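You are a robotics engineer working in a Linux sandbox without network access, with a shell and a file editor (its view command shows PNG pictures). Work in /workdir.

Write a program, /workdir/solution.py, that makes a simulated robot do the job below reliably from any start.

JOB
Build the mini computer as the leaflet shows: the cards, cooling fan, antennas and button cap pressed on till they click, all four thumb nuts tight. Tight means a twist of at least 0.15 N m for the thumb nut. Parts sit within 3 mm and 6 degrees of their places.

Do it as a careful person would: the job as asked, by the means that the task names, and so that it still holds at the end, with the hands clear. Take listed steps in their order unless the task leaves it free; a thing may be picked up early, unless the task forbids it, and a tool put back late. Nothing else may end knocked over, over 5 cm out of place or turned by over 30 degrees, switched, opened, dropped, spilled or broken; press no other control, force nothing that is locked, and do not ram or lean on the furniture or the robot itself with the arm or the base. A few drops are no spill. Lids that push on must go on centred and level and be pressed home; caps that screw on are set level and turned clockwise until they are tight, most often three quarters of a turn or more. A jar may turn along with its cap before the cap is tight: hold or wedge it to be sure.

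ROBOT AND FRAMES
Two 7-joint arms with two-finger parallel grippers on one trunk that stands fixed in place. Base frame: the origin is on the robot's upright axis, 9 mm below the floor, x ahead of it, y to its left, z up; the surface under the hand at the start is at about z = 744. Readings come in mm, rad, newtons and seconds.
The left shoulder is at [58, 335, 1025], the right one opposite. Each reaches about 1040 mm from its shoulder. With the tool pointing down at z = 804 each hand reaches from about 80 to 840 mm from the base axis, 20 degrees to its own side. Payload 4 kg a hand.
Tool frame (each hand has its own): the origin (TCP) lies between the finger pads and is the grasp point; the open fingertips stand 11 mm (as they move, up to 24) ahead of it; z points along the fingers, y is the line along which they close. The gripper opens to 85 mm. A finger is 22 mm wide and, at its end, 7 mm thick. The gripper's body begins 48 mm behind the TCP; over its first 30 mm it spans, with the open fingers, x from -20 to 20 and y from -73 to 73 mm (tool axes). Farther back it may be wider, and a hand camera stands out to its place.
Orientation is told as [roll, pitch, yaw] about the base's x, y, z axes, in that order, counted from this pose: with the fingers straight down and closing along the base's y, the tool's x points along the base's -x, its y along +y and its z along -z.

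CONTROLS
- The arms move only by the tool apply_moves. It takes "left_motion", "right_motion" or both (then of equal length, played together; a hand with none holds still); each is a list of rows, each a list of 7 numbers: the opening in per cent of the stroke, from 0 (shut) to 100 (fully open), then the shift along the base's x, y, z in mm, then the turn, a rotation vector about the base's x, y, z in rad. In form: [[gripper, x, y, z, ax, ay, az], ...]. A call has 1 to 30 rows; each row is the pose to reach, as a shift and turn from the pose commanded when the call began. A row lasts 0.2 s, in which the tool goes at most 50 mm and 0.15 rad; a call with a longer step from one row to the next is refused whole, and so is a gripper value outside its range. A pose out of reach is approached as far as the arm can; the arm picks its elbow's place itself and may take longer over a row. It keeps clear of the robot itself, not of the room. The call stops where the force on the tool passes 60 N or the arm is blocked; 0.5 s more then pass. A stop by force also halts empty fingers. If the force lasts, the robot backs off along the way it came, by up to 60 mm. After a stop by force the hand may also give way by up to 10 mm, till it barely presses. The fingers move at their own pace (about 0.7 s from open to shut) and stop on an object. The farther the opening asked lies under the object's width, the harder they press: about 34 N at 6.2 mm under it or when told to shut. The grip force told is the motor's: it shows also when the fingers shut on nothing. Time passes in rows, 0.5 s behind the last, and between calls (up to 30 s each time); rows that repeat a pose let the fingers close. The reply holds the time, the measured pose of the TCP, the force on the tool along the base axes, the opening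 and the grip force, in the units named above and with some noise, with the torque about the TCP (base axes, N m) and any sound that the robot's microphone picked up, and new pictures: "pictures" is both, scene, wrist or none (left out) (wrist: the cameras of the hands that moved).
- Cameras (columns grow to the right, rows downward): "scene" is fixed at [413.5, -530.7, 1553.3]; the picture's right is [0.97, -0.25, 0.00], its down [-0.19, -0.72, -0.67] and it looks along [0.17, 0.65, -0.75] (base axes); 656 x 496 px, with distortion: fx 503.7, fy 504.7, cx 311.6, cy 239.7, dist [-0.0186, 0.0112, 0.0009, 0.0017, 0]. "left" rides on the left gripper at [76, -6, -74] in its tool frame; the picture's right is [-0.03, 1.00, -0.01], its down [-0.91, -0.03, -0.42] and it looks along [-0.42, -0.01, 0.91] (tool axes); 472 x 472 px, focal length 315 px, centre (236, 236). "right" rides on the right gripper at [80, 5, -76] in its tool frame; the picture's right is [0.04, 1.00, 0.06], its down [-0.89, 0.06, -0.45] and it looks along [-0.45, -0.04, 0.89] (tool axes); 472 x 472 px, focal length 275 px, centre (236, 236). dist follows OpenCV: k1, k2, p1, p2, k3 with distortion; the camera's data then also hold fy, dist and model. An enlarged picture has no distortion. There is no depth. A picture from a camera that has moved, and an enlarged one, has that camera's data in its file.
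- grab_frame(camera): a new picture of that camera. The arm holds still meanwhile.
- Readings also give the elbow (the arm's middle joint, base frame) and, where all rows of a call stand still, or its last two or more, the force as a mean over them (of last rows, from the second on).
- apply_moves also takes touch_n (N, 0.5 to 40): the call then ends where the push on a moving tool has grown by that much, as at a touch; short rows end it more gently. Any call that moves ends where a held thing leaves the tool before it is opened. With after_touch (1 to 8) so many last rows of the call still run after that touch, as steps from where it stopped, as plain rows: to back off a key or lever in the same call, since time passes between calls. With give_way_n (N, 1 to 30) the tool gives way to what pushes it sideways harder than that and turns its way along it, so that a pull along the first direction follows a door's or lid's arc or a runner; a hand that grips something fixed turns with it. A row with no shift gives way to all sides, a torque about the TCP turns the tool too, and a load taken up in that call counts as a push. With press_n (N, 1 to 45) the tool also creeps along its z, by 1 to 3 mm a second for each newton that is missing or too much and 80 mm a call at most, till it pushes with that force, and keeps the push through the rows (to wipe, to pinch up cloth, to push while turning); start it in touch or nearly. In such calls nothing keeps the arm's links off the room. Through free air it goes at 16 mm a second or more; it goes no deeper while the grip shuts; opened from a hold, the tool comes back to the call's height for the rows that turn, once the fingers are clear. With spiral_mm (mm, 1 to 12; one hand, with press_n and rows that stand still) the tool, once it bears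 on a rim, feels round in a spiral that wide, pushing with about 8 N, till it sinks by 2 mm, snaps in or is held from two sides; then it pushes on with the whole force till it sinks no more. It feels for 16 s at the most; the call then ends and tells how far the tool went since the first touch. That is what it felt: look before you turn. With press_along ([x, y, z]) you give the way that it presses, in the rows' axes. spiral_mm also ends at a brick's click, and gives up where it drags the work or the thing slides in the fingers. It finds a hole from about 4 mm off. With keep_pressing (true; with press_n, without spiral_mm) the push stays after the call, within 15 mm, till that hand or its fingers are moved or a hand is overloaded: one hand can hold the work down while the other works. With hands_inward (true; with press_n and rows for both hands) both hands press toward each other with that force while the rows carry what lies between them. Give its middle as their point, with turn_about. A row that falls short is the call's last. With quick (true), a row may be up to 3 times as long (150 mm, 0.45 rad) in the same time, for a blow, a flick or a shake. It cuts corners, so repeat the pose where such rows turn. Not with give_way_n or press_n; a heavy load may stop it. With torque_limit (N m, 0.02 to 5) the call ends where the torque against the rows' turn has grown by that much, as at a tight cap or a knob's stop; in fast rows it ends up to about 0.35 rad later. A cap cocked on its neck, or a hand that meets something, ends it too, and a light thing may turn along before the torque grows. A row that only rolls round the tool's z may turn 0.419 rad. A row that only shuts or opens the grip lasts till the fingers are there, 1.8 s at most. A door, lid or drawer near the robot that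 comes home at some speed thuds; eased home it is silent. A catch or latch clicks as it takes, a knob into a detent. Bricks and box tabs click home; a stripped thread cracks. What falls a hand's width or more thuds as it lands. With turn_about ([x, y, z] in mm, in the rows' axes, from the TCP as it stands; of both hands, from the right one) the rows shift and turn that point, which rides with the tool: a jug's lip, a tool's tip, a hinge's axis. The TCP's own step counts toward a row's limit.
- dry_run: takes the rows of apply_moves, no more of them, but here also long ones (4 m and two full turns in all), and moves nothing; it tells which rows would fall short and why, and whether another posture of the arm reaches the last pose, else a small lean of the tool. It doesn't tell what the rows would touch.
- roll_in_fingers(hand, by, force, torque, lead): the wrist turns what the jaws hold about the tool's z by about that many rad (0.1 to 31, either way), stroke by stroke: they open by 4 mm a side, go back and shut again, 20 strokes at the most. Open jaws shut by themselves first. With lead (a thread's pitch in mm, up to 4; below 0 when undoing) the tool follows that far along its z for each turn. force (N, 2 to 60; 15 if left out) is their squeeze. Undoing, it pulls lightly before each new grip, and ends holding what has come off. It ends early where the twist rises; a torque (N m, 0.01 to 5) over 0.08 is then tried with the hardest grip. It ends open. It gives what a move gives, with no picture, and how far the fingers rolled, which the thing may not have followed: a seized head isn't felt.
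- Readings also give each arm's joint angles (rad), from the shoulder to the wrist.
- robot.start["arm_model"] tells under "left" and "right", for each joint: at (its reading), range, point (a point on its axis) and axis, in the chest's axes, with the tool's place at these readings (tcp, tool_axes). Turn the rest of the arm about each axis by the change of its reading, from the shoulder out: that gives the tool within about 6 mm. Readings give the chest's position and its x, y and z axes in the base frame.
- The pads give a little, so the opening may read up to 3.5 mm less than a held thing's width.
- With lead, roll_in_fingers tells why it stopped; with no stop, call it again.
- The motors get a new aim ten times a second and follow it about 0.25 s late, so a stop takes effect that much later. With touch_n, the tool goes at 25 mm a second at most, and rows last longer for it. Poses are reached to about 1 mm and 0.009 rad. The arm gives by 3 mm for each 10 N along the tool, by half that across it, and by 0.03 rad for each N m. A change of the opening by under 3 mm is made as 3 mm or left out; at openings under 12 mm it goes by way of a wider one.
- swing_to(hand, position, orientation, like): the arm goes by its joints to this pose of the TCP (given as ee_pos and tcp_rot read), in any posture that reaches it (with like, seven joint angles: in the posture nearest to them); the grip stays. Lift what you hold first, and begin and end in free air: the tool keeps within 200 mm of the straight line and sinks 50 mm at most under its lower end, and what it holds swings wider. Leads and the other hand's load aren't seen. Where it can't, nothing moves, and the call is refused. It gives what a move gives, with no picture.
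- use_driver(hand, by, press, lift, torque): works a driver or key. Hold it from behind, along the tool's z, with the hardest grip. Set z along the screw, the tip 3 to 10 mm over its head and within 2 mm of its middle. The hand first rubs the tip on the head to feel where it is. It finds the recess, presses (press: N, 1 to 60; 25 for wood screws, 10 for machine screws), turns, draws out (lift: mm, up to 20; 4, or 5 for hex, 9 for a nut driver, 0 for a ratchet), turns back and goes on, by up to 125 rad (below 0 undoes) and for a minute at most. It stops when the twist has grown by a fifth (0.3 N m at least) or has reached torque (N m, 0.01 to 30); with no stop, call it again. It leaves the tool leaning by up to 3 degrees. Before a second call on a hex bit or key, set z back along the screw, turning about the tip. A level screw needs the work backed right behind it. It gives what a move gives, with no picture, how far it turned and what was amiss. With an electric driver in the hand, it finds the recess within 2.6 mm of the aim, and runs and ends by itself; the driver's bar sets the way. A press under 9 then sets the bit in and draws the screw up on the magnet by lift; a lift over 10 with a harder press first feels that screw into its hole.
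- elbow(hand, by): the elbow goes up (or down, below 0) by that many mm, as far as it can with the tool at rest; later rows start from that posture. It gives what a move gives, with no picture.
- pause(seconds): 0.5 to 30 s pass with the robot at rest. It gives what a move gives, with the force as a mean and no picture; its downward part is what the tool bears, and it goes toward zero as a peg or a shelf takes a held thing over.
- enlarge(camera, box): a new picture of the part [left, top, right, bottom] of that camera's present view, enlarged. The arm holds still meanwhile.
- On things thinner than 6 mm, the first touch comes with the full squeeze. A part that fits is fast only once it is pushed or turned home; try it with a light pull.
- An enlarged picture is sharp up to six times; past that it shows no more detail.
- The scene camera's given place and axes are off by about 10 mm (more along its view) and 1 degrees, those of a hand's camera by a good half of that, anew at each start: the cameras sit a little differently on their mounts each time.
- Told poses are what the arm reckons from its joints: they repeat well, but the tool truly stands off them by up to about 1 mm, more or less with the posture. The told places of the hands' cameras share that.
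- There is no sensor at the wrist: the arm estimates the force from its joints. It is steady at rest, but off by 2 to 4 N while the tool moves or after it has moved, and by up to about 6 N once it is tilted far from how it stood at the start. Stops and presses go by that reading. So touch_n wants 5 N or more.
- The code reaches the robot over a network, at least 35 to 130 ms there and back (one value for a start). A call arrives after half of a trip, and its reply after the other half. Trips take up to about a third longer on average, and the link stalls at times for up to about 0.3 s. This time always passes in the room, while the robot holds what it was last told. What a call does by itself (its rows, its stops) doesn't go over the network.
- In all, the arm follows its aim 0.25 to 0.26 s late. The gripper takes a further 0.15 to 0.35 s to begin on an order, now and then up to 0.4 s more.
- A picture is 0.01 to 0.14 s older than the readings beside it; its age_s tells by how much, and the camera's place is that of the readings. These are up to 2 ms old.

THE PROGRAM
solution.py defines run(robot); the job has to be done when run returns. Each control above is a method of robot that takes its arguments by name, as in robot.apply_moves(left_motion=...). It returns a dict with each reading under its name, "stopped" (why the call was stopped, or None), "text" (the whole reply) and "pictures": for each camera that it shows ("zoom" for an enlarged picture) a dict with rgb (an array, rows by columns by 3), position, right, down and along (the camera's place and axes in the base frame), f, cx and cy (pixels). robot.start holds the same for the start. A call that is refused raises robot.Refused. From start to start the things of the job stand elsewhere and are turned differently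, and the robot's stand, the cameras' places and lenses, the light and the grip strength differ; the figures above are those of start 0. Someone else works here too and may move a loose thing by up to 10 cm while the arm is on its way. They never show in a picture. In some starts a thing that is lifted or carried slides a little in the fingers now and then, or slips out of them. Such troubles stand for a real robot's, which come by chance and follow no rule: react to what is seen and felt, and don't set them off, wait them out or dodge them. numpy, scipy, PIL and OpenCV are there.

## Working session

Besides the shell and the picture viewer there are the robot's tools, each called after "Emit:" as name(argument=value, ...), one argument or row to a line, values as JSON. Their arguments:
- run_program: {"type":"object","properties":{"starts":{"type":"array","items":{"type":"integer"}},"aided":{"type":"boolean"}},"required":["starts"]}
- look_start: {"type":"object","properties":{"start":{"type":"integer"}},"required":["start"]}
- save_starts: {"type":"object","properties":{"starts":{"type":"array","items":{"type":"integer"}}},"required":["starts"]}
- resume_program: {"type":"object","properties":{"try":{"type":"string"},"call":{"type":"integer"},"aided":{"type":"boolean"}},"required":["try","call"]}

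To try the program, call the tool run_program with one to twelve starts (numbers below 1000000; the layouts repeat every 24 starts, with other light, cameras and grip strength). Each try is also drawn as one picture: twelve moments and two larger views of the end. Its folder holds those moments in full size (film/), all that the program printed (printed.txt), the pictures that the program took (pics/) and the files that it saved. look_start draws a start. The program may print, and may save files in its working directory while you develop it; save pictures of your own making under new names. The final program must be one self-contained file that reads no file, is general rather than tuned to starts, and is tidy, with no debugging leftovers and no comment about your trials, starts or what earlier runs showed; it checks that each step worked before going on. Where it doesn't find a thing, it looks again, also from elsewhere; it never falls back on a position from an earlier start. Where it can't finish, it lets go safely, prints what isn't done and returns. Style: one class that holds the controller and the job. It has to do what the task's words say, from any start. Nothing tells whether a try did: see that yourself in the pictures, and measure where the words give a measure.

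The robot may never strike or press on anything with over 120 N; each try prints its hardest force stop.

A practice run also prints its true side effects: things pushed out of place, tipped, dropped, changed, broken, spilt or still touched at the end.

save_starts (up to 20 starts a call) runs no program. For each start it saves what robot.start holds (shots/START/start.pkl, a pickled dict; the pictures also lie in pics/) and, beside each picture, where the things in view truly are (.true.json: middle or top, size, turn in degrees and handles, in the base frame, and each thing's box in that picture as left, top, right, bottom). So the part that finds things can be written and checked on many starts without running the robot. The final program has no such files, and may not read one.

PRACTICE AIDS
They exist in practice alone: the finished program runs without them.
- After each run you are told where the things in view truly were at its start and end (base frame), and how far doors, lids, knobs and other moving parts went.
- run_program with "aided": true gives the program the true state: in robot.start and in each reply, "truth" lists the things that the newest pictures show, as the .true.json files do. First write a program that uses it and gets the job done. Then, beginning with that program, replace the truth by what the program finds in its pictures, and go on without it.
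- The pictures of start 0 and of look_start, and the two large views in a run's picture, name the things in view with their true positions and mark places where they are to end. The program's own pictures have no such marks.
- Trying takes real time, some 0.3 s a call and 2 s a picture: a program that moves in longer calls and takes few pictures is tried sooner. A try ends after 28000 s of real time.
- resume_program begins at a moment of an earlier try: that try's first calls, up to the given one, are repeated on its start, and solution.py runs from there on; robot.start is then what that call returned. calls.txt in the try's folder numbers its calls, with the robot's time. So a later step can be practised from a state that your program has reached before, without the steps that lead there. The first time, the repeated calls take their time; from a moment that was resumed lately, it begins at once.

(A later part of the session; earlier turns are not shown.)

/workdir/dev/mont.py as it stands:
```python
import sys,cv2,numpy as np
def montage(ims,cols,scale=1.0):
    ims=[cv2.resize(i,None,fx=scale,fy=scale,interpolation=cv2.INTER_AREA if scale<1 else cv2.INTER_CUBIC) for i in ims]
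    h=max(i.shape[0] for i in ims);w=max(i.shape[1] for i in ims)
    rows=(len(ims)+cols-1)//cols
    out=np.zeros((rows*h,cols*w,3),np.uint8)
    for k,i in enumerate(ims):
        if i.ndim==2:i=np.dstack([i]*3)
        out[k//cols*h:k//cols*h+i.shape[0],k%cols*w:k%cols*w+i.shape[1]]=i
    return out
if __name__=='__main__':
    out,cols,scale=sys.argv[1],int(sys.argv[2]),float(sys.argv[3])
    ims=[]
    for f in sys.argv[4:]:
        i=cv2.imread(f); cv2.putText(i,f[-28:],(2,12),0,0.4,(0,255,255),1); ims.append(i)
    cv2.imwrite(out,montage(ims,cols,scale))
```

```bash
cd /workdir && cat src/c_vision.py
```

```text
# ---------------------------------------------------------------- fitting models to pictures

def project(view, points):
    """Array columns and rows of points in a picture, and their depths."""
    local = (points - view.pose[:3, 3]) @ view.pose[:3, :3]
    depth = np.maximum(local[..., 2], 1.0)
    return local[..., :2] * (view.f / depth)[..., None] + view.centre - 0.5, depth


def in_picture(view, pixels, margin=3):
    return ((pixels > margin) & (pixels < np.array(view.rgb.shape[1::-1]) - 1 - margin)).all(-1)


def crossings(part, points, eye):
    """For each point and each piece of the part: does the piece lie between the point and the eye?"""
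    back = inv(part.pose)
    local = at(back, points) / part.scale
    ray = (at(back, eye) / part.scale - local + 1e-9)[:, None]
    start, half = local[:, None] - part.shape.centres, part.shape.halves
    a, b = (-half - start) / ray, (half - start) / ray
    enter, leave = np.maximum(np.minimum(a, b).max(2), 0), np.minimum(np.maximum(a, b).min(2), 1)
    nearest = np.clip(-dot(start[..., :2], ray[..., :2]) / dot(ray[..., :2], ray[..., :2]), enter, leave)
    beside = norm(start[..., :2] + nearest[..., None] * ray[..., :2], axis=2) > half[:, 0]
    return (enter < leave) & ~(beside & part.shape.rounds)


def hidden(view, points, others):
    eye = view.pose[:3, 3]
    covered = np.zeros(len(points), bool)
    rays = unit(points - eye)
    for other in others:
        near = norm(np.cross(rays, middle(other) - eye), axis=1) < radius(other)
        if near.any():
            covered[near] |= crossings(other, points[near], eye).any(1)
    return covered


def outline(view, part, others=(), margin=3):
    """The part's edges that the picture should show: places, directions, outward normals, paints."""
    edges, axes, eye = part.shape.edges, part.pose[:3, :3].T, view.pose[:3, 3]
    points = spot(part, edges[:, :3])
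    along, a, b, sort = edges[:, 3:6] @ axes, edges[:, 6:9] @ axes, edges[:, 9:12] @ axes, edges[:, 12]
    sight = unit(eye - points)
    out = unit(np.cross(along, sight))
    out[dot(out, np.where(sort[:, None] == 1, b, a + b)) < 0] *= -1
    points = points + out * edges[:, 13:14] * part.scale
    seen = np.select([sort == 0, sort == 1], [dot(a, sight) * dot(b, sight) < 0, dot(a, sight) > 0.25], True)
    seen &= (abs(dot(along, sight)) < 0.97) & in_picture(view, project(view, points)[0], margin)
    index = np.flatnonzero(seen)
    beside = points[index] + 0.3 * (out[index] + sight[index])
    own = crossings(part, beside, eye) & (np.arange(len(part.shape.centres)) != edges[index, 15:16])
    index = index[~own.any(1) & ~hidden(view, beside + sight[index], others)]
    return Record(points=points[index], along=along[index], out=out[index], paint=edges[index, 14].astype(int),
                  index=index,  #DEV
                  pixel=project(view, points[index])[1] / view.f)


def blocked(view):
    """A coarse mask of where the fingers, and what they hold, are in the way."""
    if "mask" not in view.cache:
        rows, columns = np.mgrid[2:view.rgb.shape[0]:4, 2:view.rgb.shape[1]:4]
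        rays = np.c_[(np.c_[columns.ravel(), rows.ravel()] - view.centre) / view.f, np.ones(rows.size)]
        view.cache["mask"] = hidden(view, at(view.pose, 500 * rays), view.blockers).reshape(rows.shape)
    return view.cache["mask"]


def slopes(view, paint, shrink):
    """Directions in which a paint fades, in the picture shrunk by a factor; weak ones are shorter than 1."""
    if (paint, shrink) not in view.cache:
        rows, columns = (side // shrink for side in view.rgb.shape[:2])
        small, mask = (cv2.resize(image.astype(np.float32), (columns, rows), interpolation=cv2.INTER_AREA)
                       for image in (view.rgb[:rows * shrink, :columns * shrink], blocked(view)))
        level = np.log(cv2.GaussianBlur(small, (0, 0), 0.8) + 10) @ MIXES[paint]
        slope = 1e-6 - np.dstack([cv2.Sobel(level, -1, 1, 0), cv2.Sobel(level, -1, 0, 1)]) / 8
        slope *= (mask < 0.3)[..., None] / (norm(slope, axis=2, keepdims=True) + 0.04)
        view.cache[paint, shrink] = np.pad(slope, ((1, 1), (1, 1), (0, 0)))
    return view.cache[paint, shrink]


def likeness(views, part, shifts, step, others=()):
    """How well the part's outline matches the pictures at each of the shifts, from 0 to 1."""
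    total, count, most = np.zeros(len(shifts)), np.zeros(len(shifts)), 16
    for view in views:
        pixel, depth = project(view, middle(part))
        slack = abs(shifts).max() + radius(part)
        if depth < 40 or not in_picture(view, pixel, -slack * view.f / depth):
            continue
        edge = outline(view, part, others, margin=-np.inf)
        shrink = int(np.clip(round(step * view.f / depth), 1, 24))
        keep = np.arange(0, len(edge.points), 1 + len(edge.points) // 160)
        most = max(most, len(keep))
        for paint in np.unique(edge.paint[keep]):
            some = keep[edge.paint[keep] == paint]
            points, field = edge.points[some], slopes(view, paint, shrink)
            normals = unit((edge.out[some] @ view.pose[:3, :3])[:, :2]).astype(np.float32)
            local = ((points - view.pose[:3, 3]) @ view.pose[:3, :3]).astype(np.float32).T[:, :, None] \
                + (shifts @ view.pose[:3, :3]).astype(np.float32).T[:, None]
            zoom = float(view.f / shrink) / np.maximum(local[2], 1)
            column, row = (np.clip(local[k] * zoom + float(view.centre[k] / shrink + 1), 0, field.shape[1 - k] - 1)
                           .astype(np.int32) for k in (0, 1))
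            slope = field.reshape(-1, 2).take(row * field.shape[1] + column, axis=0)
            match = slope[..., 0] * normals[:, :1] + slope[..., 1] * normals[:, 1:]
            total += (match ** 2 if paint == STEEL else np.maximum(match, 0) ** 2).sum(0)
            count += (match != 0).sum(0)
    return total / np.maximum(count, 0.7 * most)


def matches(views, part, reach, step, swing=0.0, others=(), axes=np.eye(3), count=1):
    """The best separate matches among shifts along the first two axes and turns about the third."""
    shifts = np.array(list(product(steps(reach, step), repeat=2))) @ axes[:2]
    poses = [moved(part.pose, twist=angle * axes[2], about=middle(part))
             for angle in steps(swing, 1.5 * step / radius(part))]
    scores = np.array([likeness(views, posed(part, pose), shifts, step, others) for pose in poses])
    found = []
    for _ in range(count):
        angle, shift = np.unravel_index(scores.argmax(), scores.shape)
        found.append(posed(part, moved(poses[angle], shifts[shift]), score=scores.max()))
        scores[:, norm(shifts - shifts[shift], axis=1) < 5 * step] = 0
    return found


def search(views, part, reach, step, swing=0.0, others=(), axes=np.eye(3)):
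    """The best match near the part's pose, narrowed down to about a millimetre."""
    while True:
        part = matches(views, part, reach, step, swing, others, axes)[0]
        if step < 1.6:
            return part
        reach, step, swing = 1.3 * step, step / 2.5, min(swing, 2 * step / radius(part))


def edge_offsets(view, part, reach, others):
    """Adds to the outline where the picture has edges near it (mm outward) and how much each looks the part."""
    edge = outline(view, part, [*view.blockers, *others], margin=6)
    if not len(edge.points):
        edge.offsets = edge.weights = np.zeros((0, 4))
        return edge
    pitch = np.maximum(0.8 * edge.pixel, reach / 16)[:, None]
    across = (pitch * np.arange(-19, 20))[:, :, None, None] * edge.out[:, None, None]
    along = (pitch * np.arange(-2, 3) * 1.2)[:, None, :, None] * edge.along[:, None, None]
    pixels = project(view, edge.points[:, None, None] + across + along)[0].reshape(len(pitch), -1, 2)
    colours = cv2.remap(view.rgb, pixels.astype(np.float32), None, cv2.INTER_LINEAR, borderMode=cv2.BORDER_REPLICATE)
    colours = colours.reshape(len(pitch), 39, 5, 3).mean(2)
    slope = norm(colours[:, 2:] - colours[:, :-2], axis=2)
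    before, here, after = slope[:, :-2], slope[:, 1:-1], slope[:, 2:]
    logs = np.log(colours + 10)
    fall = logs[:, :-4] - logs[:, 4:]
    contrast = np.where(edge.paint[:, None] == STEEL, abs(fall).mean(2), dot(fall, MIXES[edge.paint][:, None]))
    offsets = pitch * (np.arange(-17, 18) + 0.5 * (after - before) / np.maximum(2 * here - before - after, 1e-6))
    peak = (here >= before) & (here > after) & (here > 3) & (abs(offsets) < np.maximum(reach, 3 * pitch))
    weights = peak * np.clip((contrast - 0.04) / (abs(contrast) + 0.15), 0, 1)
    best = np.argsort(-weights, axis=1)[:, :4]
    edge.weights = np.take_along_axis(weights, best, 1)
    edge.offsets = np.where(edge.weights > 0, np.take_along_axis(offsets, best, 1), 1e3)
    return edge


def joined(edges):
    return Record(**{key: np.concatenate([vars(edge)[key] for edge in edges]) for key in vars(edges[0])})


def solve(edge, jacobian, reach, freedom, so_far):
    """The change of parameters that lays the outline on the picture's edges; freedom is their prior spread."""
    noise = 0.08 + 0.35 * edge.pixel
    prior = 1 / np.maximum(freedom, 1e-7) ** 2
    change = np.zeros(len(freedom))
    for width in reach * 0.6 * 0.72 ** np.arange(9):
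        misses = edge.offsets - (jacobian @ change)[:, None]
        belief = edge.weights * np.exp(-0.5 * (misses / np.maximum(width, 1.5 * noise)[:, None]) ** 2)
        belief /= belief.sum(1, keepdims=True) + 0.1
        trust = 0.15 / noise ** 2
        normal = (jacobian.T * (trust * belief.sum(1))) @ jacobian + np.diag(prior)
        pull = jacobian.T @ (trust * dot(belief, misses)) - prior * (so_far + change)
        change += np.linalg.solve(normal, pull)
    misses = edge.offsets - (jacobian @ change)[:, None]
    edge.found = ((abs(misses) < 0.15 + 2 * noise[:, None]) & (edge.weights > 0.12)).any(1)
    edge.miss = np.take_along_axis(misses, abs(misses).argmin(1)[:, None], 1)[:, 0]  #DEV
    edge.normal = normal  #DEV
    return change


def fit(views, part, freedom, reach=3.0, others=(), axes=np.eye(3)):
    """Refines a part's pose.  freedom: how far it may shift along and turn about the axes.

    The result's quality is the share of its outline that the pictures confirm."""
    freedom, so_far = np.asarray(freedom, float), np.zeros(6)
    for width in (reach, max(reach / 2.5, 1.0), 0.8):
        edge = joined([edge_offsets(view, part, width, others) for view in views])
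        lever = np.cross(edge.points - middle(part), edge.out)
        change = solve(edge, np.c_[edge.out @ axes.T, lever @ axes.T], width, freedom, so_far)
        so_far += change
        part = posed(part, moved(part.pose, change[:3] @ axes, change[3:] @ axes, middle(part)))
    part.quality = edge.found.sum() / max(len(edge.found), 14)
    part.edge = edge  #DEV
    return part


def doubt(view, part, others, points):
    """How uncertain, in mm, a fit to this picture would leave the level position of points on the part."""
    edge = outline(view, part, [*view.blockers, *others], margin=8)
    rows = np.c_[edge.out[:, :2], np.cross(edge.points - middle(part), edge.out)[:, 2]] / edge.pixel[:, None]
    covariance = inv(rows.T @ rows + np.diag([0.01, 0.01, 100]))
    levers = [np.c_[np.eye(2), np.cross(Z, point - middle(part))[:2]] for point in points]
    return max(np.trace(lever @ covariance @ lever.T) for lever in levers) ** 0.5


def adjust(views, parts, corrections):
    """Finds the errors of the cameras' mounts, the level that the parts lie on, their poses and their common scale."""
    sightings = []
    for view, (number, part) in product(views, enumerate(parts)):
        if in_picture(view, project(view, middle(part))[0], 20):
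            seen = fit([view], search([view], part, 30, 5, 0.1), (8, 8, 30, .02, .02, .05), 7)
            if seen.quality > 0.55:
                edge = edge_offsets(view, seen, 0.8, ())
                edge.offsets += dot(edge.points - view.pose[:3, 3], edge.out)[:, None]
                sightings.append((view, number, edge, at(inv(seen.pose), edge.points) / seen.scale,
                                  edge.out @ view.pose[:3, :3]))
    freedom = np.array([6, 6, 8, .012, .012, .012] * 2 + [20, 0.05] + [30, 30, 0.1] * len(parts))
    for reach in (40, 15, 5, 3):
        edges, rows = [], []
        for view, number, edge, model, sides in sightings:
            camera, part = view.told @ corrections[view.hand], parts[number]
            local, out = at(inv(camera), spot(part, model)), sides @ camera[:3, :3].T
            lever = spot(part, model) - part.pose[:3, 3]
            edges.append(Record(offsets=edge.offsets - dot(local, sides)[:, None], weights=edge.weights,
                                pixel=edge.pixel + 0.6))
            rows.append(np.zeros((len(model), len(freedom))))
            first = 6 * list(corrections).index(view.hand)
            rows[-1][:, first:first + 6] = -np.c_[sides, np.cross(local, sides)]
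            rows[-1][:, 12:14] = np.c_[out[:, 2], dot(lever, out)]
            rows[-1][:, 14 + 3 * number:17 + 3 * number] = np.c_[out[:, :2], np.cross(lever, out)[:, 2]]
        so_far = np.zeros(len(freedom))
        so_far[:12] = np.ravel([(c[:3, 3], turn_of(c)) for c in corrections.values()])
        edge = joined(edges)
        change = solve(edge, np.concatenate(rows), reach, freedom, so_far)
        for hand, error in zip(corrections, change[:12].reshape(2, 6)):
            corrections[hand] = corrections[hand] @ frame(error[:3], turn(error[3:]))
        for part, (x, y, yaw) in zip(parts, change[14:].reshape(-1, 3)):
            part.pose, part.scale = moved(part.pose, (x, y, change[12]), yaw * Z), part.scale * (1 + change[13])
    for view in views:
        view.pose = view.told @ corrections[view.hand]
    adjust.info = (len(sightings), np.median(abs(edge.miss)))  #DEV
    return edge.found.mean()
```

```bash
cd /workdir && cat src/d_arm.py src/e_control.py
```

```text
# ---------------------------------------------------------------- the arms' reach and outline

HANDS = {"left": 1, "right": -1}
UPPER_ARM, FOREARM, WRIST_TO_TCP = 420.8, 314.4, 309.5
STRETCH = 731  # the farthest that a wrist is sent from its shoulder
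WIDE_OPEN = 85
SLACK = 9  # how much wider than a part the fingers open round it


def tool_pose(position, yaw, lean=(0, 0, 0)):
    """A tool that points down, turned by yaw and then tipped by the level rotation vector lean."""
    return frame(position, turn(lean) @ turn(yaw * Z) @ FINGERS_DOWN)


def yaw_and_lean(tool):
    axis = np.cross(-Z, tool[:3, 2])
    lean = unit(axis) * np.arctan2(norm(axis), -tool[2, 2])
    return heading(turn(-lean) @ -tool[:3, 0]), lean


def posture(shoulder, tool):
    """How an arm with its elbow up stands at a tool pose: its stretch, the wrist's bend, swing and roll."""
    wrist = at(tool, -WRIST_TO_TCP * Z)
    stretch = norm(wrist - shoulder)
    ahead = (wrist - shoulder) / stretch
    side = unit(np.cross(Z, ahead))
    run = min((stretch ** 2 + UPPER_ARM ** 2 - FOREARM ** 2) / (2 * stretch), UPPER_ARM)
    elbow = shoulder + run * ahead + np.sqrt(UPPER_ARM ** 2 - run ** 2) * np.cross(ahead, side)
    forearm = unit(wrist - elbow)
    hinge = np.cross(forearm, tool[:3, 2])
    hinge = unit(hinge * np.sign(hinge @ side) + 0.02 * side)
    return Record(wrist=wrist, elbow=elbow, stretch=stretch, azimuth=heading(ahead),
                  bend=np.arccos(np.clip(forearm @ tool[:3, 2], -1, 1)), swing=np.arccos(min(hinge @ side, 1)),
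                  roll=np.arctan2(-hinge @ tool[:3, 0], -hinge @ tool[:3, 1]))


def pulled_in(shoulder, tool, stretch=STRETCH):
    """The pose, shifted level toward the shoulder as far as it has to be for the arm to reach it."""
    arm = at(tool, -WRIST_TO_TCP * Z) - shoulder
    excess = norm(arm[:2]) - np.sqrt(max(stretch ** 2 - arm[2] ** 2, 0))
    return moved(tool, -max(excess, 0) * unit(arm * (1, 1, 0)))


def hand_balls(opening):
    """Balls (x, y, z, radius) in the tool frame that fill the fingers, the gripper, its cameras and the wrist."""
    tip, side = tip_ahead(opening), opening / 2
    finger = [(x, side + 3.7, tip - z, 4) for x in (-7.5, -2.5, 2.5, 7.5) for z in (3.8, 9, 15, 21, 27, 33)]
    finger += [(x, side + 9, tip - z, 5) for x in (-3, 3) for z in (11, 19, 27, 35)]
    finger += [(x, side + y, tip - z, 9) for x in (-7, 7) for y, z in ((6, 44), (16, 45), (25, 51))]
    finger += [(x, (1 - t) * (side + 24) + t * (54 + side / 10), tip - 52 - t * (30 + side / 2), 11)
               for x in (-9, 9) for t in (0.33, 0.67, 1)]
    finger += [(x, side / 2 + 9, tip - z, 12) for x in (-9, 9) for z in (54, 68)]
    finger += [(0, 18, -68, 21), (0, 22, -92, 22), (62, 28, -153, 25)]
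    body = [(80, 0, -94, 25), (52, 0, -112, 14), (-42, 0, -96, 22), (-42, 0, -114, 22), (62, 0, -153, 25)]
    body += [(0, 0, z, 46) for z in (-125, -160, -200, -240, -280, -315)]
    finger = np.array(finger)
    return np.r_[finger, finger * (1, -1, 1, 1), body]


def part_balls(part):
    """Balls in the base frame that mark the outline of a part."""
    points = [centre + half * corner for centre, half in zip(part.shape.centres, part.shape.halves)
              for corner in product(*(np.linspace(-1, 1, 1 + int(np.ceil(h / 6))) for h in half))]
    points = np.array(points)
    if part.shape.rounds.all():
        points[:, :2] = unit(points[:, :2]) * abs(points[:, :2]).max(1, keepdims=True)
    return np.c_[spot(part, points), np.zeros(len(points))]


def placed_balls(pose, balls):
    return np.c_[at(pose, balls[:, :3]), balls[:, 3]]


def distances(part, points):
    """Signed distances of points from a part's surface."""
    offset = abs(at(inv(part.pose), points)[:, None] / part.scale - part.shape.centres)
    beyond = offset - part.shape.halves
    rounds = part.shape.rounds
    beyond[:, rounds, 0] = norm(offset[:, rounds, :2], axis=2) - part.shape.halves[rounds, 0]
    beyond[:, rounds, 1] = -1e3
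    return (norm(np.maximum(beyond, 0), axis=2) + np.minimum(beyond.max(2), 0)).min(1) * part.scale


def clearance(balls, things, enough=40.0):
    least = enough
    for other in things:
        near = norm(balls[:, :3] - middle(other), axis=1) - balls[:, 3] < radius(other) + least
        if near.any():
            least = min(least, (distances(other, balls[near, :3]) - balls[near, 3]).min())
    return least



# ---------------------------------------------------------------- holds and seats

def square_holds(z, width):
    return [(0, 0, z, width, 0), (0, 0, z, width, PI / 2)]


def round_holds(z, width):
    return [(0, 0, z, width, k * PI / 6) for k in range(6)]


# Where the fingers take a part: x, y, height of the fingertips, width, direction of closing.  The best comes first.
HOLDS = {
    "base plate": [(x, y, 40, 5.7, heading((x, y))) for x, y in POSTS],
    "main board": [(SOCKET, 56, 4.5, 21.5, PI / 2), (SOCKET, 56, 4.5, 51.5, 0), (49, 0, 3.2, 32.3, 0)],
    "top plate": [(SOCKET, 0, 5.5, 50, 0), (SOCKET + 8, 0, 5.5, 54, PI / 2)],
    "processor": square_holds(2.6, 30),
    "memory stick": [(0, 0, 14, 4.8, 0)], "storage card": [(0, 0, 14, 4.8, 0)], "network card": [(0, 0, 14, 4.8, 0)],
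    "heat sink": square_holds(7, 50), "cooling fan": square_holds(2.5, 49.8),
    "spacer": round_holds(24, 14), "thumb nut": round_holds(2.5, 22.1),
    "antenna": round_holds(32, 9), "button cap": round_holds(2.5, 17.9),
}


def hold_pose(part, hold, flip, tilt):
    """The tool's pose for a hold, turned about the part's upright axis by flip and about the closing line by tilt."""
    x, y, z, width, direction = hold
    closing = turn((direction + flip) * Z) @ X
    pad = part.scale * np.array([x, y, z]) + 11 * (np.cos(tilt) + abs(np.sin(tilt))) * Z
    return part.pose @ tool_pose(pad, direction + flip - PI / 2, tilt * closing) @ frame((11 - tip_ahead(width * part.scale)) * Z)


def likenesses(kind, pose):
    """The poses in which a part looks and fits the same."""
    folds = FOLDS.get(kind, 12)
    return [pose @ frame(axes=turn(2 * PI * k / folds * Z)) for k in range(folds)]


def level(pose):
    return frame(pose[:3, 3], turn(heading(pose[:3, 0]) * Z))

# ---------------------------------------------------------------- the controller and the job

class ComputerBuilder:
    """Holds the robot, what is known of the table, and the steps of the leaflet.

    A step that goes wrong raises RuntimeError; the job then tidies up and tries that step again."""

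    def __init__(self, robot):
        self.robot = robot
        self.reading = robot.start
        self.shoulder, self.mount, self.focal = {}, {}, {}
        for hand in HANDS:
            picture = robot.start["pictures"][hand]
            self.shoulder[hand] = np.add(robot.start["chest position"], robot.start["arm_model"][hand]["point"][1])
            self.mount[hand] = inv(self.tool(hand)) @ self.told_place(picture)
            self.focal[hand] = picture["f"]
        self.side = robot.start["pictures"]["left"]["rgb"].shape[0]
        self.correction = {hand: np.eye(4) for hand in HANDS}  # from the told camera frame to the true one
        self.opening = {hand: WIDE_OPEN for hand in HANDS}
        self.held = {hand: None for hand in HANDS}
        self.things = []  # all that stands in the room, without what the hands hold
        self.rest = {"left": tool_pose((400, 330, 1040), PI), "right": tool_pose((350, -560, 1040), PI - 0.5)}
        self.table = None
        self.table_z, self.scale = 736.0, 0.97
        self.clicks = 0

    # ------------------------------------------------------------ moving

    def call(self, control, **arguments):
        try:
            reply = getattr(self.robot, control)(**arguments)
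        except self.robot.Refused as refusal:
            raise RuntimeError(f"{control} was refused: {refusal}") from refusal
        if "left_ee_pos" in reply:
            self.reading = reply
        self.trace(control, arguments, reply)  #DEV
        return reply

    def tool(self, hand):
        axes = Rotation.from_euler("xyz", self.reading[hand + "_tcp_rot"]).as_matrix()
        return frame(self.reading[hand + "_ee_pos"], axes @ FINGERS_DOWN)

    def width(self, hand):
        return self.reading[hand + "_grip_width"]

    def way(self, hand, goals, pace=45.0, turn_pace=0.13):
        """Poses that lead from the tool through the goals, turning the way round that the wrist allows."""
        here, poses = self.tool(hand), []
        yaw, lean = yaw_and_lean(here)
        about = posture(self.shoulder[hand], here).azimuth + PI - HANDS[hand] * self.reading[hand + "_joint angles"][6]
        yaw = about + wrap(yaw - about)
        for goal in goals:
            goal_yaw, goal_lean = yaw_and_lean(goal)
            stand = posture(self.shoulder[hand], goal)
            about = yaw if norm(goal - here) < 60 and abs(wrap(goal_yaw - yaw)) < 0.3 else stand.azimuth + PI - stand.roll
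            goal_yaw = about + wrap(goal_yaw - about)
            count = int(np.ceil(max(norm(goal[:3, 3] - here[:3, 3]) / pace, 0.5,
                                    np.hypot(goal_yaw - yaw, 1.3 * norm(goal_lean - lean)) / turn_pace)))
            for t in np.arange(1, count + 1) / count:
                pose = tool_pose(here[:3, 3] + t * (goal - here)[:3, 3], yaw + t * (goal_yaw - yaw),
                                 lean + t * (goal_lean - lean))
                poses.append(pulled_in(self.shoulder[hand], pose, STRETCH + 3))
            here, yaw, lean = goal, goal_yaw, goal_lean
        return poses

    def follow(self, hand, poses, **options):
        """Runs through the poses.  Returns why the robot stopped early, or None."""
        origin = self.tool(hand)
        for first in range(0, len(poses), 24):
            rows = [[float(np.clip(self.opening[hand] / WIDE_OPEN * 100, 0, 100)),
                     *(pose - origin)[:3, 3].tolist(), *turn_of(pose @ inv(origin)).tolist()]
                    for pose in poses[first:first + 24]]
            stopped = self.call("apply_moves", **{hand + "_motion": rows}, **options)["stopped"]
            if stopped:
                return stopped
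            origin = poses[first + len(rows) - 1]
        return None

    def move(self, hand, *goals, pace=45.0):
        poses = self.way(hand, goals, pace)
        stopped = self.follow(hand, poses + poses[-1:] * 3)
        if stopped:
            raise RuntimeError(stopped)

    def feel(self, hand, goal, pace=2.0, force=7):
        """Goes straight to a pose; tells whether the tool met something on the way."""
        return bool(self.follow(hand, self.way(hand, [goal], pace), touch_n=force))

    def grip(self, hand, opening):
        if abs(opening - self.opening[hand]) > 0.5:
            self.opening[hand] = opening
            self.follow(hand, [self.tool(hand)] * 2)

    def carried(self, hand, tool):
        """What the hand holds, as it lies when the tool is at that pose."""
        return posed(self.held[hand], tool @ self.held[hand].in_hand)

    def balls(self, hand):
        load = part_balls(self.carried(hand, np.eye(4))) if self.held[hand] else np.empty((0, 4))
        return np.r_[hand_balls(self.width(hand)), load]

    def room(self, hand, tool, balls, without=()):
        """The gap between balls that ride on the tool and the table, the things on it and the other hand."""
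        balls = placed_balls(tool, balls)
        things = [other for other in self.things if not any(other is skipped for skipped in without)]
        things += [thing("parked hand", frame(self.rest[other][:3, 3]), 1.0) for other in HANDS if other != hand]
        return min(clearance(balls, things), (balls[:, 2] - balls[:, 3]).min() - self.table_z)

    def reaches(self, hand, tool):
        arm = posture(self.shoulder[hand], tool)
        return (330 < arm.stretch < STRETCH + 0.1 and arm.bend < 1.96 and abs(arm.roll) < 2.4 and arm.swing < 1.1
                and norm((arm.wrist - self.shoulder[hand])[:2]) > 190)

    def travel(self, hand, goal):
        """Goes to a pose by the lowest way that is clear, once the other hand is out of the way."""
        for other in HANDS:
            if other != hand and self.table and norm((self.tool(other) - self.rest[other])[:3, 3]) > 30:
                self.glide(other, self.rest[other])
        self.glide(hand, goal)

    def glide(self, hand, goal):
        here, shoulder, balls = self.tool(hand), self.shoulder[hand], self.balls(hand)
        needed = min(25, self.room(hand, here, balls) - 1, self.room(hand, goal, balls) - 1)
        best = (-np.inf, [goal])
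        for height, by_hub in ((0, 0), (130, 0), (190, 0), (270, 0), (190, 1), (300, 1)):
            up, over = (pulled_in(shoulder, moved(pose, max(0, self.table_z + height - pose[2, 3]) * Z))
                        for pose in (here, goal))
            goals = [up, *[tool_pose((520, 170 * HANDS[hand], self.table_z + height), PI)] * by_hub, over, goal]
            goals = [pose for pose, last in zip(goals, [here, *goals]) if norm(pose - last) > 0.01] or [goal]
            gap = min(self.room(hand, pose, balls) for pose in self.way(hand, goals, 15, 0.1))
            if gap > best[0]:
                best = (gap, goals)
            if gap >= needed:
                break
        if best[0] < needed: self.log("tight way", best[0], needed)  #DEV
        if best[0] < min(needed, 3):
            raise RuntimeError("there is no clear way for the hand")
        self.move(hand, *best[1])
        if norm(self.reading[hand + "_elbow"] - posture(shoulder, self.tool(hand)).elbow) > 110:
            self.call("elbow", hand=hand, by=150)
        if norm((self.tool(hand) - goal)[:3, 3]) > 4 or norm(turn_of(self.tool(hand) @ inv(goal))) > 0.04:
            self.log("short of goal", (self.tool(hand) - goal)[:3, 3], turn_of(self.tool(hand) @ inv(goal)))  #DEV
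            self.move(hand, goal)

    # ------------------------------------------------------------ taking pictures

    @staticmethod
    def told_place(picture):
        axes = np.column_stack([picture["right"], picture["down"], picture["along"]])
        return frame(picture["position"], Rotation.from_matrix(axes).as_matrix())

    def picture(self, hand, point=None, half=0.0):
        """A picture from a hand's camera; with a point, enlarged to show `half` mm on each side of it."""
        box = None
        if point is not None:
            local = at(inv(self.tool(hand) @ self.mount[hand] @ self.correction[hand]), point)
            span = int(max(self.side / 12, half * self.focal[hand] / max(local[2], 1)))
            if span < 0.48 * self.side:
                centre = np.clip(self.side / 2 + self.focal[hand] * local[:2] / local[2], span, self.side - span)
                box = [int(c) + s for s in (-span, span) for c in centre]
        picture = (self.call("enlarge", camera=hand, box=box)["pictures"]["zoom"] if box
                   else self.call("grab_frame", camera=hand)["pictures"][hand])
        told = self.told_place(picture)
        tool = told @ inv(self.mount[hand])
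        view = Record(hand=hand, rgb=np.ascontiguousarray(picture["rgb"], np.uint8), f=picture["f"],
                      centre=np.array([picture["cx"], picture["cy"]]), told=told, pose=told @ self.correction[hand],
                      tool=tool, blockers=[fingers(tool, self.width(hand))], cache={})
        self.keep(view)  #DEV
        return view

    def imagined(self, hand, tool):
        """The picture's geometry if the tool were at that pose."""
        return Record(rgb=np.empty((self.side, self.side, 0)), f=self.focal[hand], centre=np.full(2, self.side / 2),
                      pose=tool @ self.mount[hand] @ self.correction[hand], blockers=[fingers(tool, self.width(hand))])

    def aimed(self, hand, point, eye, yaw):
        """The tool pose at which the camera looks at a point from the eye, or from as near to it as the arm gets."""
        camera, shoulder = self.mount[hand] @ self.correction[hand], self.shoulder[hand]
        level = tool_pose(eye, heading(point - shoulder) + PI + yaw)
        sight = level[:3, :3] @ camera[:3, :3] @ unit(np.array([0, -0.15, 1]))
        for _ in range(12):
            axis = np.cross(sight, unit(point - eye))
            tool = moved(level, twist=unit(axis) * np.arctan2(norm(axis), sight @ unit(point - eye)))
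            tool[:3, 3] = eye - tool[:3, :3] @ camera[:3, 3]
            tool = pulled_in(shoulder, tool, 690)
            eye = at(tool, camera[:3, 3])
        return tool
```

```bash
cd /workdir && cat src/f_survey.py src/g_handle.py src/y_dev.py
```

```text
    # ------------------------------------------------------------ finding the things

    def picture_from(self, hand, eye, point, height=430):
        self.travel(hand, self.aimed(hand, np.r_[point[:2], self.table_z], np.r_[eye[:2], self.table_z + height], 0))
        return self.picture(hand)

    def overview(self):
        """Pictures of the whole table from high up.  The wall's side comes last, once the wall has been found."""
        self.move("left", self.rest["left"])
        views = [self.picture_from("right", eye, point) for eye, point in (
            ((490, -130), (470, -90)), ((690, -110), (790, -80)), ((690, -380), (770, -430)), ((500, -420), (480, -470)))]
        self.move("right", self.rest["right"])
        views += [self.picture_from("left", eye, point) for eye, point in (
            ((490, 130), (470, 110)), ((690, 120), (790, 110)))]
        self.find_room(views)
        for x, ahead in ((690, 90), (500, -20)):
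            y = min(spot(self.table, (0, 600, 0))[1] - 210, 500)
            views.append(self.picture_from("left", (x, y), (x + ahead, y + 40)))
        y = np.clip(spot(self.table, (-300, 600, 0))[1] - 170, 330, 560)
        self.rest["left"] = tool_pose((470 - 0.21 * y, y, 1040), PI + (y - 330) / 460)
        return views

    def find_room(self, views):
        """The table, the walls at its back and left, and the leaflet's stand."""
        table = thing("table", frame((640, 0, self.table_z)), 1.0)
        self.table = search(views, table, 440, 20, 0.6, axes=np.diag([0.35, 1, 1]))
        leaflet = thing("leaflet", self.table.pose @ frame((200, 0, 0), turn(-PI / 3 * Y)), 1.0)
        self.things += [thing("walls", self.table.pose, 1.0), search(views, leaflet, 400, 16, 0.3)]

    def calibrate(self, views):
        """Finds the three plates and looks at them from all round, to learn the cameras' errors and the table's height."""
        plates = []
        for kind in ("main board", "top plate", "base plate"):
            plates += self.find(kind, views, self.table)[:1]
            self.things.append(plates[-1])
        for hand, side in HANDS.items():
            point = min((plate.pose[:3, 3] for plate in plates), key=lambda p: norm(p[:2] - (500, 200 * side)))
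            for number, yaw in enumerate((-1.9, -1.9, -0.7, -0.7, 0.7, 0.7, 1.9, 1.9)):
                for angle in PI * number + 0.9 * (number // 2) + np.array([0, 0.7, -0.7, 1.4, -1.4]):
                    eye = point + turn(angle * Z) @ (150, 0, 220 + 90 * (number % 3 == 0))
                    tool = self.aimed(hand, point, eye, yaw)
                    if self.is_lookout(hand, tool) and tool[2, 3] > self.table_z + 125:
                        self.travel(hand, tool)
                        views.append(self.picture(hand, point, 110))
                        break
        share = adjust(views, plates, self.correction)
        self.table_z, self.scale = plates[0].pose[2, 3], plates[0].scale
        self.log("calibration", share, adjust.info, len(views), [(c[:3, 3], 1000 * turn_of(c)) for c in self.correction.values()], self.table_z, self.scale * 100)  #DEV

    def take_stock(self, views):
        for kind, count in STOCK.items():
            missing = count - len(self.all(kind))
            if missing:
                area = self.all("tray")[0] if kind in ON_TRAY else self.table
                self.things += self.find(kind, views, area, missing)[:missing]

    def is_lookout(self, hand, tool):
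        return self.reaches(hand, tool) and self.room(hand, tool, hand_balls(self.width(hand))) > 30

    def ground(self, point):
        """The height of what a thing at that point would stand on: the tray, or else the table."""
        trays = [tray for tray in self.all("tray") if distances(tray, [(*point[:2], self.table_z + 4)]) < 0]
        return spot(trays[0], trays[0].shape.high)[2] if trays else self.table_z

    def all(self, kind):
        return [other for other in self.things if other.kind == kind]

    def standing(self, kind, point, yaw=0.0):
        z = self.ground(point) if kind != "tray" else self.table_z
        z += (z - self.table_z) * (kind == "processor")  # on the tray it has a stand as high as the tray is thick
        return thing(kind, frame((*point[:2], z), turn(yaw * Z)), self.scale)

    def find(self, kind, views, area, wanted=1):
        """Standing things of a kind within an area that aren't known yet, the likeliest first."""
        size = radius(thing(kind, None, self.scale))
        step = float(np.clip(norm(SHAPES[kind].high[:2]) / 11, 2.5, 10))
        tile, swing = 24 * step, PI / FOLDS[kind] if kind in FOLDS else 0.0
        peaks = []
        for x, y in product(*(spread(half + 15, 1.7 * tile) for half in area.shape.high[:2])):
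            peaks += matches(views, self.standing(kind, spot(area, (x, y, 0))), tile, step, swing, count=3)
        found = []
        for peak in sorted(peaks, key=lambda peak: -peak.score)[:40]:
            if len(found) < 2 * wanted + 2 and peak.score > 0.15 and self.is_free(peak, found):
                part = self.standing(kind, peak.pose[:3, 3], heading(peak.pose[:3, 0]))
                part = search(views, part, 2.5 * step, step / 2, min(swing, 2 * step / size), self.things)
                part = fit(views, part, (3, 3, 0, 0, 0, 0.05 * (swing > 0)), 3, self.things)
                found.append(part)
        self.log(kind, [(p.pose[:2, 3].round().tolist(), round(p.score, 2), round(p.quality, 2)) for p in found])  #DEV
        return sorted(found, key=lambda part: -part.score * part.quality)

    def is_free(self, part, more=()):
        """Whether the part's place is on the table and not taken by something else."""
        foot = part.pose[:3, 3]
        column = np.array([(*foot[:2], self.table_z + z, 0) for z in (1, 10, 20)])
        return ((abs(at(inv(self.table.pose), foot)[:2]) < self.table.shape.high[:2] - 10).all()
                and clearance(column, [other for other in [*self.things, *more] if other.kind != "tray"]) > 5)

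    # ------------------------------------------------------------ planning holds

    def effort(self, hand, tool, width, part):
        """How awkward it is to have the open fingers round the part at that pose; infinite if it can't be done."""
        shoulder = self.shoulder[hand]
        if not self.reaches(hand, tool) or posture(shoulder, moved(tool, 45 * Z)).stretch > STRETCH:
            return np.inf
        balls = hand_balls(width + SLACK)
        if self.room(hand, tool, balls, [part]) < 0.3:
            return np.inf
        gap = self.room(hand, moved(tool, 6 * Z), balls, [part])
        arm = posture(shoulder, tool)
        return 0.03 * max(0, 7 - gap) ** 2 + 0.01 * arm.roll ** 4 + 0.3 * arm.swing ** 2 + (arm.stretch / 800) ** 12

    def grasps(self, part, tilts):
        """The ways to take a part, each with what it costs."""
        for tilt, hand, (rank, hold), flip in product(tilts, HANDS, enumerate(HOLDS[part.kind]), (0, PI)):
            tool, width = hold_pose(part, hold, flip, tilt), hold[3] * part.scale
            cost = self.effort(hand, tool, width, part) + 3 * tilt ** 2 + 0.3 * rank * (FOLDS.get(part.kind) == 1)
            if cost < np.inf and clearance(placed_balls(tool, hand_balls(width + 6)), [part]) > 0.3:
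                yield Record(hand=hand, in_hand=inv(tool) @ part.pose, width=width, cost=cost)

    def plan(self, part, goals, tilts=(0, 0.15, 0.3, 0.45, 0.6)):
        """The easiest way to carry a part to one of the goals without taking a new hold, or None."""
        best = Record(cost=np.inf)
        for tilt in tilts:
            if 3 * tilt ** 2 > best.cost:
                break
            grasps = sorted(self.grasps(part, {tilt, -tilt}), key=lambda grasp: grasp.cost)
            if part.kind not in FOLDS:
                grasps = {grasp.hand: grasp for grasp in reversed(grasps)}.values()
            for grasp, goal in product(grasps, goals):
                if grasp.cost < best.cost:
                    cost = grasp.cost + self.effort(grasp.hand, goal @ inv(grasp.in_hand), grasp.width, part)
                    if cost < best.cost:
                        best = Record(**{**vars(grasp), "cost": cost, "goal": goal})
        return best if best.cost < np.inf else None

    # ------------------------------------------------------------ handling parts

    def look_before(self, part, plan):
        """Stops short of the part, with it in the middle of the picture, and measures where it lies."""
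        tool = part.pose @ inv(plan.in_hand) @ frame((-15, 0, -60))
        top = max(spot(part, part.shape.high)[2], self.table_z + 50)
        tool = pulled_in(self.shoulder[plan.hand], moved(tool, max(0, top + 30 - tool[2, 3]) * Z))
        for _ in range(8):
            if self.room(plan.hand, tool, hand_balls(WIDE_OPEN)) < 12:
                tool = pulled_in(self.shoulder[plan.hand], moved(tool, 12 * Z))
        self.travel(plan.hand, tool)
        self.grip(plan.hand, plan.width + SLACK)
        view = self.picture(plan.hand)
        others = [other for other in self.things if other is not part]
        swing = 0.06 * (part.kind in FOLDS)
        seen = fit([view], search([view], part, 5, 1.5, swing, others), (3, 3, 0, 0, 0, swing), 2, others)
        self.log("look", part.kind, (seen.pose - part.pose)[:3, 3], turn_of(seen.pose @ inv(part.pose)), seen.score, seen.quality)  #DEV
        part.pose = seen.pose

    def seize(self, part, plan):
        hand, tool = plan.hand, part.pose @ inv(plan.in_hand)
        rise = spot(part, part.shape.high)[2] + 34 - tool[2, 3]
        self.travel(hand, pulled_in(self.shoulder[hand], moved(tool, rise * Z)))
        if self.feel(hand, tool, 5):
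            raise RuntimeError(f"the fingers met something beside the {part.kind}")
        self.log("at grasp", (self.tool(hand) - tool)[:3, 3])  #DEV
        self.grip(hand, 0)
        self.log("gripped", part.kind, self.width(hand), plan.width, self.reading[hand + "_finger_force"], (self.tool(hand) - tool)[:3, 3], self.reading[hand + "_force"])  #DEV
        part.in_hand = part.nominal = plan.in_hand
        self.held[hand] = part
        self.things = [other for other in self.things if other is not part]
        self.move(hand, pulled_in(self.shoulder[hand], moved(self.tool(hand), 35 * Z)), pace=7)

    def check_hold(self, hand):
        """Measures how the part lies in the fingers."""
        part = self.carried(hand, self.tool(hand))
        view = self.picture(hand, middle(part), radius(part) + 12)
        part = posed(part, view.tool @ part.nominal)
        closing = view.tool[:3, 1]
        axes = np.array([Z, np.cross(closing, Z), closing])
        freedom = (2, 1, 1, .02, .02, .05) if radius(part) > 60 else (2, 0.02, 0, 0, 0, .02 * (part.kind in FOLDS))
        seen = fit([view], part, freedom, 3, axes=axes)
        free = fit([view], part, (2, 2, 2, .02, .02, .05), 3, axes=axes)  #DEV
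        in_hand = inv(view.tool) @ seen.pose
        self.log("hold", part.kind, axes @ (seen.pose - part.pose)[:3, 3], axes @ turn_of(seen.pose @ inv(part.pose)) * 57.3, seen.quality, "free", axes @ (free.pose - part.pose)[:3, 3], axes @ turn_of(free.pose @ inv(part.pose)) * 57.3, "w", self.width(hand))  #DEV
        self.held[hand].in_hand = in_hand

    def lookout(self, hand, over, base, points):
        """A pose near `over` from which the camera sees the base well, past what the hand holds."""
        others, balls, best = [other for other in self.things if other is not base], self.balls(hand), (np.inf, over)
        reach = 20 + radius(self.held[hand])
        shifts = [up * Z + turn(k * PI / 4 * Z) @ X * reach * (k < 8) for up in (0, 70) for k in range(9)]
        for shift in shifts:
            tool = pulled_in(self.shoulder[hand], moved(over, shift))
            cost = doubt(self.imagined(hand, tool), base, [*others, self.carried(hand, tool)], points)
            cost *= 1 + norm(shift) / 300
            if cost < best[0] and self.reaches(hand, tool) and self.room(hand, tool, balls) > 10:
                best = (cost, tool)
        self.log("lookout", best[0], (best[1] - over)[:3, 3])  #DEV
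        return best[1]
    def trace(self, control, arguments, reply):  #DEV
        self.calls = getattr(self, "calls", 0) + 1  #DEV
        extra = [l for l in reply["text"].split("\n") if not l.startswith(("t:", "left_", "right_", "chest", "taken", "left joints", "right joints")) and "times; it" not in l]  #DEV
        hand = "left" if "left_motion" in arguments or arguments.get("hand") == "left" or arguments.get("camera") == "left" else "right"  #DEV
        if control == "pause": hand = getattr(self, "last_hand", hand)  #DEV
        self.last_hand = hand  #DEV
        r = self.reading  #DEV
        with open("trace.txt", "a") as f:  #DEV
            print(self.calls, control, hand, {k: (len(v) if "motion" in k else v) for k, v in arguments.items()}, "t", r["t"], r[hand + "_ee_pos"], r[hand + "_tcp_rot"], "F", r[hand + "_force"], "T", r[hand + "_torque"], "w", r[hand + "_grip_width"], r[hand + "_finger_force"], "q", r[hand + "_joint angles"], r[hand + "_elbow"], extra or "", file=f)  #DEV
        if extra and control != "elbow": self.log(control, " | ".join(extra))  #DEV
    def log(self, *words):  #DEV
        with open("log.txt", "a") as f, np.printoptions(precision=2, suppress=True, linewidth=200):  #DEV
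            print(f"[{getattr(self, 'calls', 0)} v{getattr(self, 'nview', 0) - 1}]", *(round(float(w), 2) if isinstance(w, (float, np.floating)) else str(w).replace("np.float64", "").replace("array", "") for w in words), file=f)  #DEV
    def keep(self, view):  #DEV
        import pickle  #DEV
        view.number = getattr(self, "nview", 0); self.nview = view.number + 1  #DEV
        with open("views.pkl", "ab") as f:  #DEV
            pickle.dump({**vars(view), "cache": {}, "rgb": cv2.imencode(".png", view.rgb)[1], "call": self.calls, "width": self.width(view.hand), "things": [(t.kind, t.pose, t.scale) for t in self.things]}, f)  #DEV
    def snapshot(self, name):  #DEV
        import pickle  #DEV
        d = {k: v for k, v in vars(self).items() if k not in ("robot", "reading")}  #DEV
        for t in [*self.things, self.table]: vars(t).pop("edge", None)  #DEV
        pickle.dump(d, open(f"state_{self.calls:04d}.pkl", "wb")); self.log("=====", name)  #DEV
    def restore(self, text):  #DEV
        import pickle, base64, zlib  #DEV
        vars(self).update(pickle.loads(zlib.decompress(base64.b64decode(text)))); self.nview = 0  #DEV
```

```bash
cd /workdir && cat dev/m_exp.py dev/lib.py dev/show.py dev/t_find.py
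```

```text
def put(b,kind,on,place,entry,click=False,hover_only=False):
    b.snapshot(kind)
    part=min([p for p in b.all(kind) if not p.seat],key=lambda p:p.pose[0,3])
    local=frame(np.array(place[:3])*b.scale,turn(Z*(place[3] if len(place)>3 else 0)))
    plan=b.plan(part,likenesses(kind,on.pose@local))
    hand=plan.hand;local=inv(on.pose)@plan.goal
    b.log('plan',hand,plan.cost,plan.width,yaw_and_lean(part.pose@inv(plan.in_hand)),yaw_and_lean(plan.goal@inv(plan.in_hand)))
    b.look_before(part,plan);b.seize(part,plan);b.check_hold(hand)
    tool=plan.goal@inv(part.in_hand);up=max(b.table_z+100-plan.goal[2,3],entry+15)
    b.travel(hand,b.lookout(hand,moved(tool,up*Z),on,[spot(posed(part,plan.goal),part.shape.high*(i,j,0)) for i,j in SIGNS]))
    v=b.picture(hand,middle(on),radius(on));oth=[t for t in b.things if t is not on]+[b.carried(hand,v.tool)]
    seen=fit([v],search([v],on,4,1.5,.02,oth),(3,3,0,0,0,.03),2,oth)
    b.log('ref',on.kind,(seen.pose-on.pose)[:3,3],turn_of(seen.pose@inv(on.pose))*57.3,seen.score,seen.quality,len(seen.edge.found));on.pose=seen.pose
    b.check_hold(hand)
    goal=on.pose@local;tool=goal@inv(part.in_hand)
    b.travel(hand,moved(tool,(entry+6)*Z))
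    def where(tag): b.log(tag,(b.carried(hand,b.tool(hand)).pose-goal)[:3,3],b.reading[hand+'_force'],b.reading[hand+'_torque'],'w',b.width(hand))
    where('hover');b.picture(hand)
    if hover_only: return hand,part,goal,where
    t=b.feel(hand,moved(tool,-4*Z),2);where('touch %s'%t)
    if click:
        for f in (15,28,40):
            b.follow(hand,[b.tool(hand)]*6,press_n=f,press_along=[0,0,-1]);where('press %d'%f)
            if 'XX' in b.reading['text']: break
    b.check_hold(hand);where('after')
    b.grip(hand,plan.width+SLACK);where('open')
    part.pose=goal;part.seat=1;b.held[hand]=None;b.things.append(part)
    b.move(hand,moved(b.tool(hand),(part.shape.high[2]+10)*Z),pace=15)
    b.travel(hand,pulled_in(b.shoulder[hand],moved(b.tool(hand),max(0,b.table_z+125-b.tool(hand)[2,3])*Z)))
    v=b.picture(hand,middle(part),radius(part)+15);oth=[t for t in b.things if t is not part]
    seen=fit([v],part,(.5,.5,3,.01,.01,.02),3,oth)
    b.log('seated',(seen.pose-goal)[:3,3],turn_of(seen.pose@inv(goal))*57.3,seen.quality)
    return part

def run(robot):
    b=ComputerBuilder(robot); V=b.overview(); b.calibrate(V); b.take_stock(V[:8])
    base=b.all('base plate')[0]
    board=put(b,'main board',base,(0,0,18),64)
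    put(b,'processor',board,(-12,0,3.6),10)
    put(b,'memory stick',board,(37,0,3),7,True)
    put(b,'memory stick',board,(61,0,3),7,True)
    put(b,'network card',board,(-12,-51,3,PI/2),7,True)
    put(b,'storage card',board,(-64,0,3),7,True)
    sink=put(b,'heat sink',board,(-12,0,7.5),7)
    put(b,'cooling fan',sink,(0,0,20),7,True)
    for p in POSTS: put(b,'spacer',base,(*p,19.8),63)
    put(b,'top plate',base,(0,0,65.8,heading((inv(base.pose)@board.pose)[:3,0])),17)
    b.snapshot('nuts')
    top=b.all('top plate')[0]
    hand,part,goal,where=put(b,'thumb nut',base,(*POSTS[0],68.8),13,hover_only=True)
    t=b.feel(hand,goal@inv(part.in_hand),2);where('touch %s'%t);b.snapshot('roll')
    for k in range(4):
        b.call('roll_in_fingers',hand=hand,by=6.0,lead=1.0,torque=0.2);where('rolled');b.picture(hand,middle(posed(part,goal)),30)
import os
os.environ['OPENBLAS_NUM_THREADS']='1'
import sys,glob,pickle,json,time
sys.path.insert(0,'/workdir/dev')
from mont import montage
_f='/tmp/all_%d.py'%os.getpid(); open(_f,'w').write(''.join(open(f).read() for f in sorted(glob.glob('/workdir/src/[a-y]_*.py')))); exec(compile(open(_f).read(),_f,'exec'))
np.set_printoptions(precision=3,suppress=True,linewidth=200)
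def save(f,rgb): cv2.imwrite(f,np.ascontiguousarray(rgb[:,:,::-1]) if rgb.ndim==3 else rgb)
def draw(view,parts,others=(),gam=.7,k=1,text=''):
    im=(255*(view.rgb/255)**gam).astype(np.uint8); im=cv2.resize(im,None,fx=k,fy=k,interpolation=cv2.INTER_CUBIC if k>=1 else cv2.INTER_AREA)
    for p in parts:
        e=edge_offsets(view,p,.8,[o for o in others if o is not p]); u=(project(view,e.points)[0]+.5)*k-.5
        ok=((abs(e.offsets)<.31+.7*e.pixel[:,None])&(e.weights>.12)).any(1)
        for a,o in zip(u,ok): cv2.circle(im,(int(a[0]*16),int(a[1]*16)),10,(0,255,255) if o else (255,0,255),-1,cv2.LINE_AA,4)
    cv2.putText(im,text,(2,14),0,.5,(255,255,0),1)
    return im
def views_of(run):
    out=[]
    with open(f'/workdir/runs/{run}/views.pkl','rb') as f:
        while True:
            try: d=pickle.load(f)
            except EOFError: return out
            d['rgb']=cv2.imdecode(d['rgb'],1); d.setdefault('blockers',d.get('fingers')); out.append(Record(**d))
def truth_of(s):
    T={}
    for c in ['scene','left','right']:
        for t in json.load(open(f'/workdir/shots/{s}/pics/000_{c}.true.json'))['things']: T[(t['name'],tuple(t['centre']))]=t
    return list(T.values())
def ortho(V,z,res=2.5,x0=150,x1=1300,y0=-900,y1=900):
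    gx,gy=np.meshgrid(np.arange(x1,x0,-res),np.arange(y1,y0,-res),indexing='ij');P=np.dstack([gx,gy,0*gx+z])
    out=np.zeros(gx.shape+(3,),np.uint8);best=np.full(gx.shape,1e9)
    for v in V:
        u,d=project(v,P);ok=in_picture(v,u,1);Q=P[::4,::4];h=hidden(v,Q.reshape(-1,3),v.blockers).reshape(Q.shape[:2]).astype(np.uint8)
        ok&=cv2.resize(cv2.dilate(h,np.ones((3,3))),gx.shape[::-1])==0
        c=norm(P-v.pose[:3,3],axis=2);ok&=c<best;best[ok]=c[ok];out[ok]=cv2.remap(v.rgb,u.astype(np.float32),None,1)[ok]
    for x in range(200,x1,200): cv2.line(out,(0,int((x1-x)/res)),(9999,int((x1-x)/res)),(255,255,255),1) ;cv2.putText(out,str(x),(0,int((x1-x)/res)),0,.4,(255,255,0))
    for y in range(-800,y1,200): cv2.line(out,(int((y1-y)/res),0),(int((y1-y)/res),9999),(255,255,255),1);cv2.putText(out,str(y),(int((y1-y)/res),12),0,.4,(255,255,0))
    return out
def table_z(s): 
    t=[t for t in truth_of(s) if t['name']=='spacer' or t['name']=='thumb nut']; return min(a['centre'][2]-a['size'][2]/2 for a in t)
import re
def reading_of(run,call):
    l=open(f'/workdir/runs/{run}/trace.txt').read().split('\n');l=[x for x in l if x.startswith(f'{call} ')][0];m=re.findall(r'\[([^\]]*)\]',l[l.index('} t '):])
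    return frame(eval(m[0]),Rotation.from_euler('xyz',eval(m[1])).as_matrix()@FINGERS_DOWN)
from lib import *
V=views_of(sys.argv[1]);n=[int(a) for a in sys.argv[2].split(',')]
save('/workdir/view/a.png',montage([draw(V[i],[thing(*t) for t in getattr(V[i],'marks',[])],text=str(i)) for i in n],int(sys.argv[3]) if len(sys.argv)>3 else 4,float(sys.argv[4]) if len(sys.argv)>4 else 1))
from lib import *
class Fake:
    def __init__(s,n): s.start=pickle.load(open(f'/workdir/shots/{n%24}/start.pkl','rb'))
def builder(n):
    b=ComputerBuilder(Fake(n)); b.log=lambda *a:print(*[str(x).replace('np.float64','').replace('.0,',',').replace('.0]',']').replace('(','').replace(')','') for x in a]); return b
def prep(run):
    s=int(run.split('start')[1]);b=builder(s);V=[v for v in views_of(run) if hasattr(v,'told')][:24];t0=time.time();lg=b.log;b.log=lambda *a:0
    b.find_room(V[:6])
    P=[]
    for k in('main board','top plate','base plate'):
        p=b.find(k,V[:8],b.table)[0];P.append(p);b.things.append(p)
    print(s,round(adjust(V,P,b.correction),2),adjust.info,[(c[:3,3].round(1),(1000*turn_of(c)).round(1)) for c in b.correction.values()],round(P[0].pose[2,3],2),round(P[0].scale,4),'true z',table_z(s),round(time.time()-t0))
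    b.table_z,b.scale=P[0].pose[2,3],P[0].scale;b.log=lg
    return b,V
if __name__=='__main__':
  for run in sys.argv[1:]:
    b,V=prep(run);t0=time.time();V=V[:8]
    for k,n in(('tray',1),('heat sink',1),('cooling fan',1),('memory stick',2),('storage card',1),('network card',1),('processor',1),('antenna',2),('spacer',4),('thumb nut',4),('button cap',1)):
        b.things+=b.find(k,V,b.all('tray')[0] if k[-4:] in('card','tick','ssor') else b.table,n)[:n]
    print(time.time()-t0)
    save('/workdir/view/a.png',montage([draw(v,[b.table]+b.things[1:],b.things,text=str(i)) for i,v in enumerate(V)],4))
```

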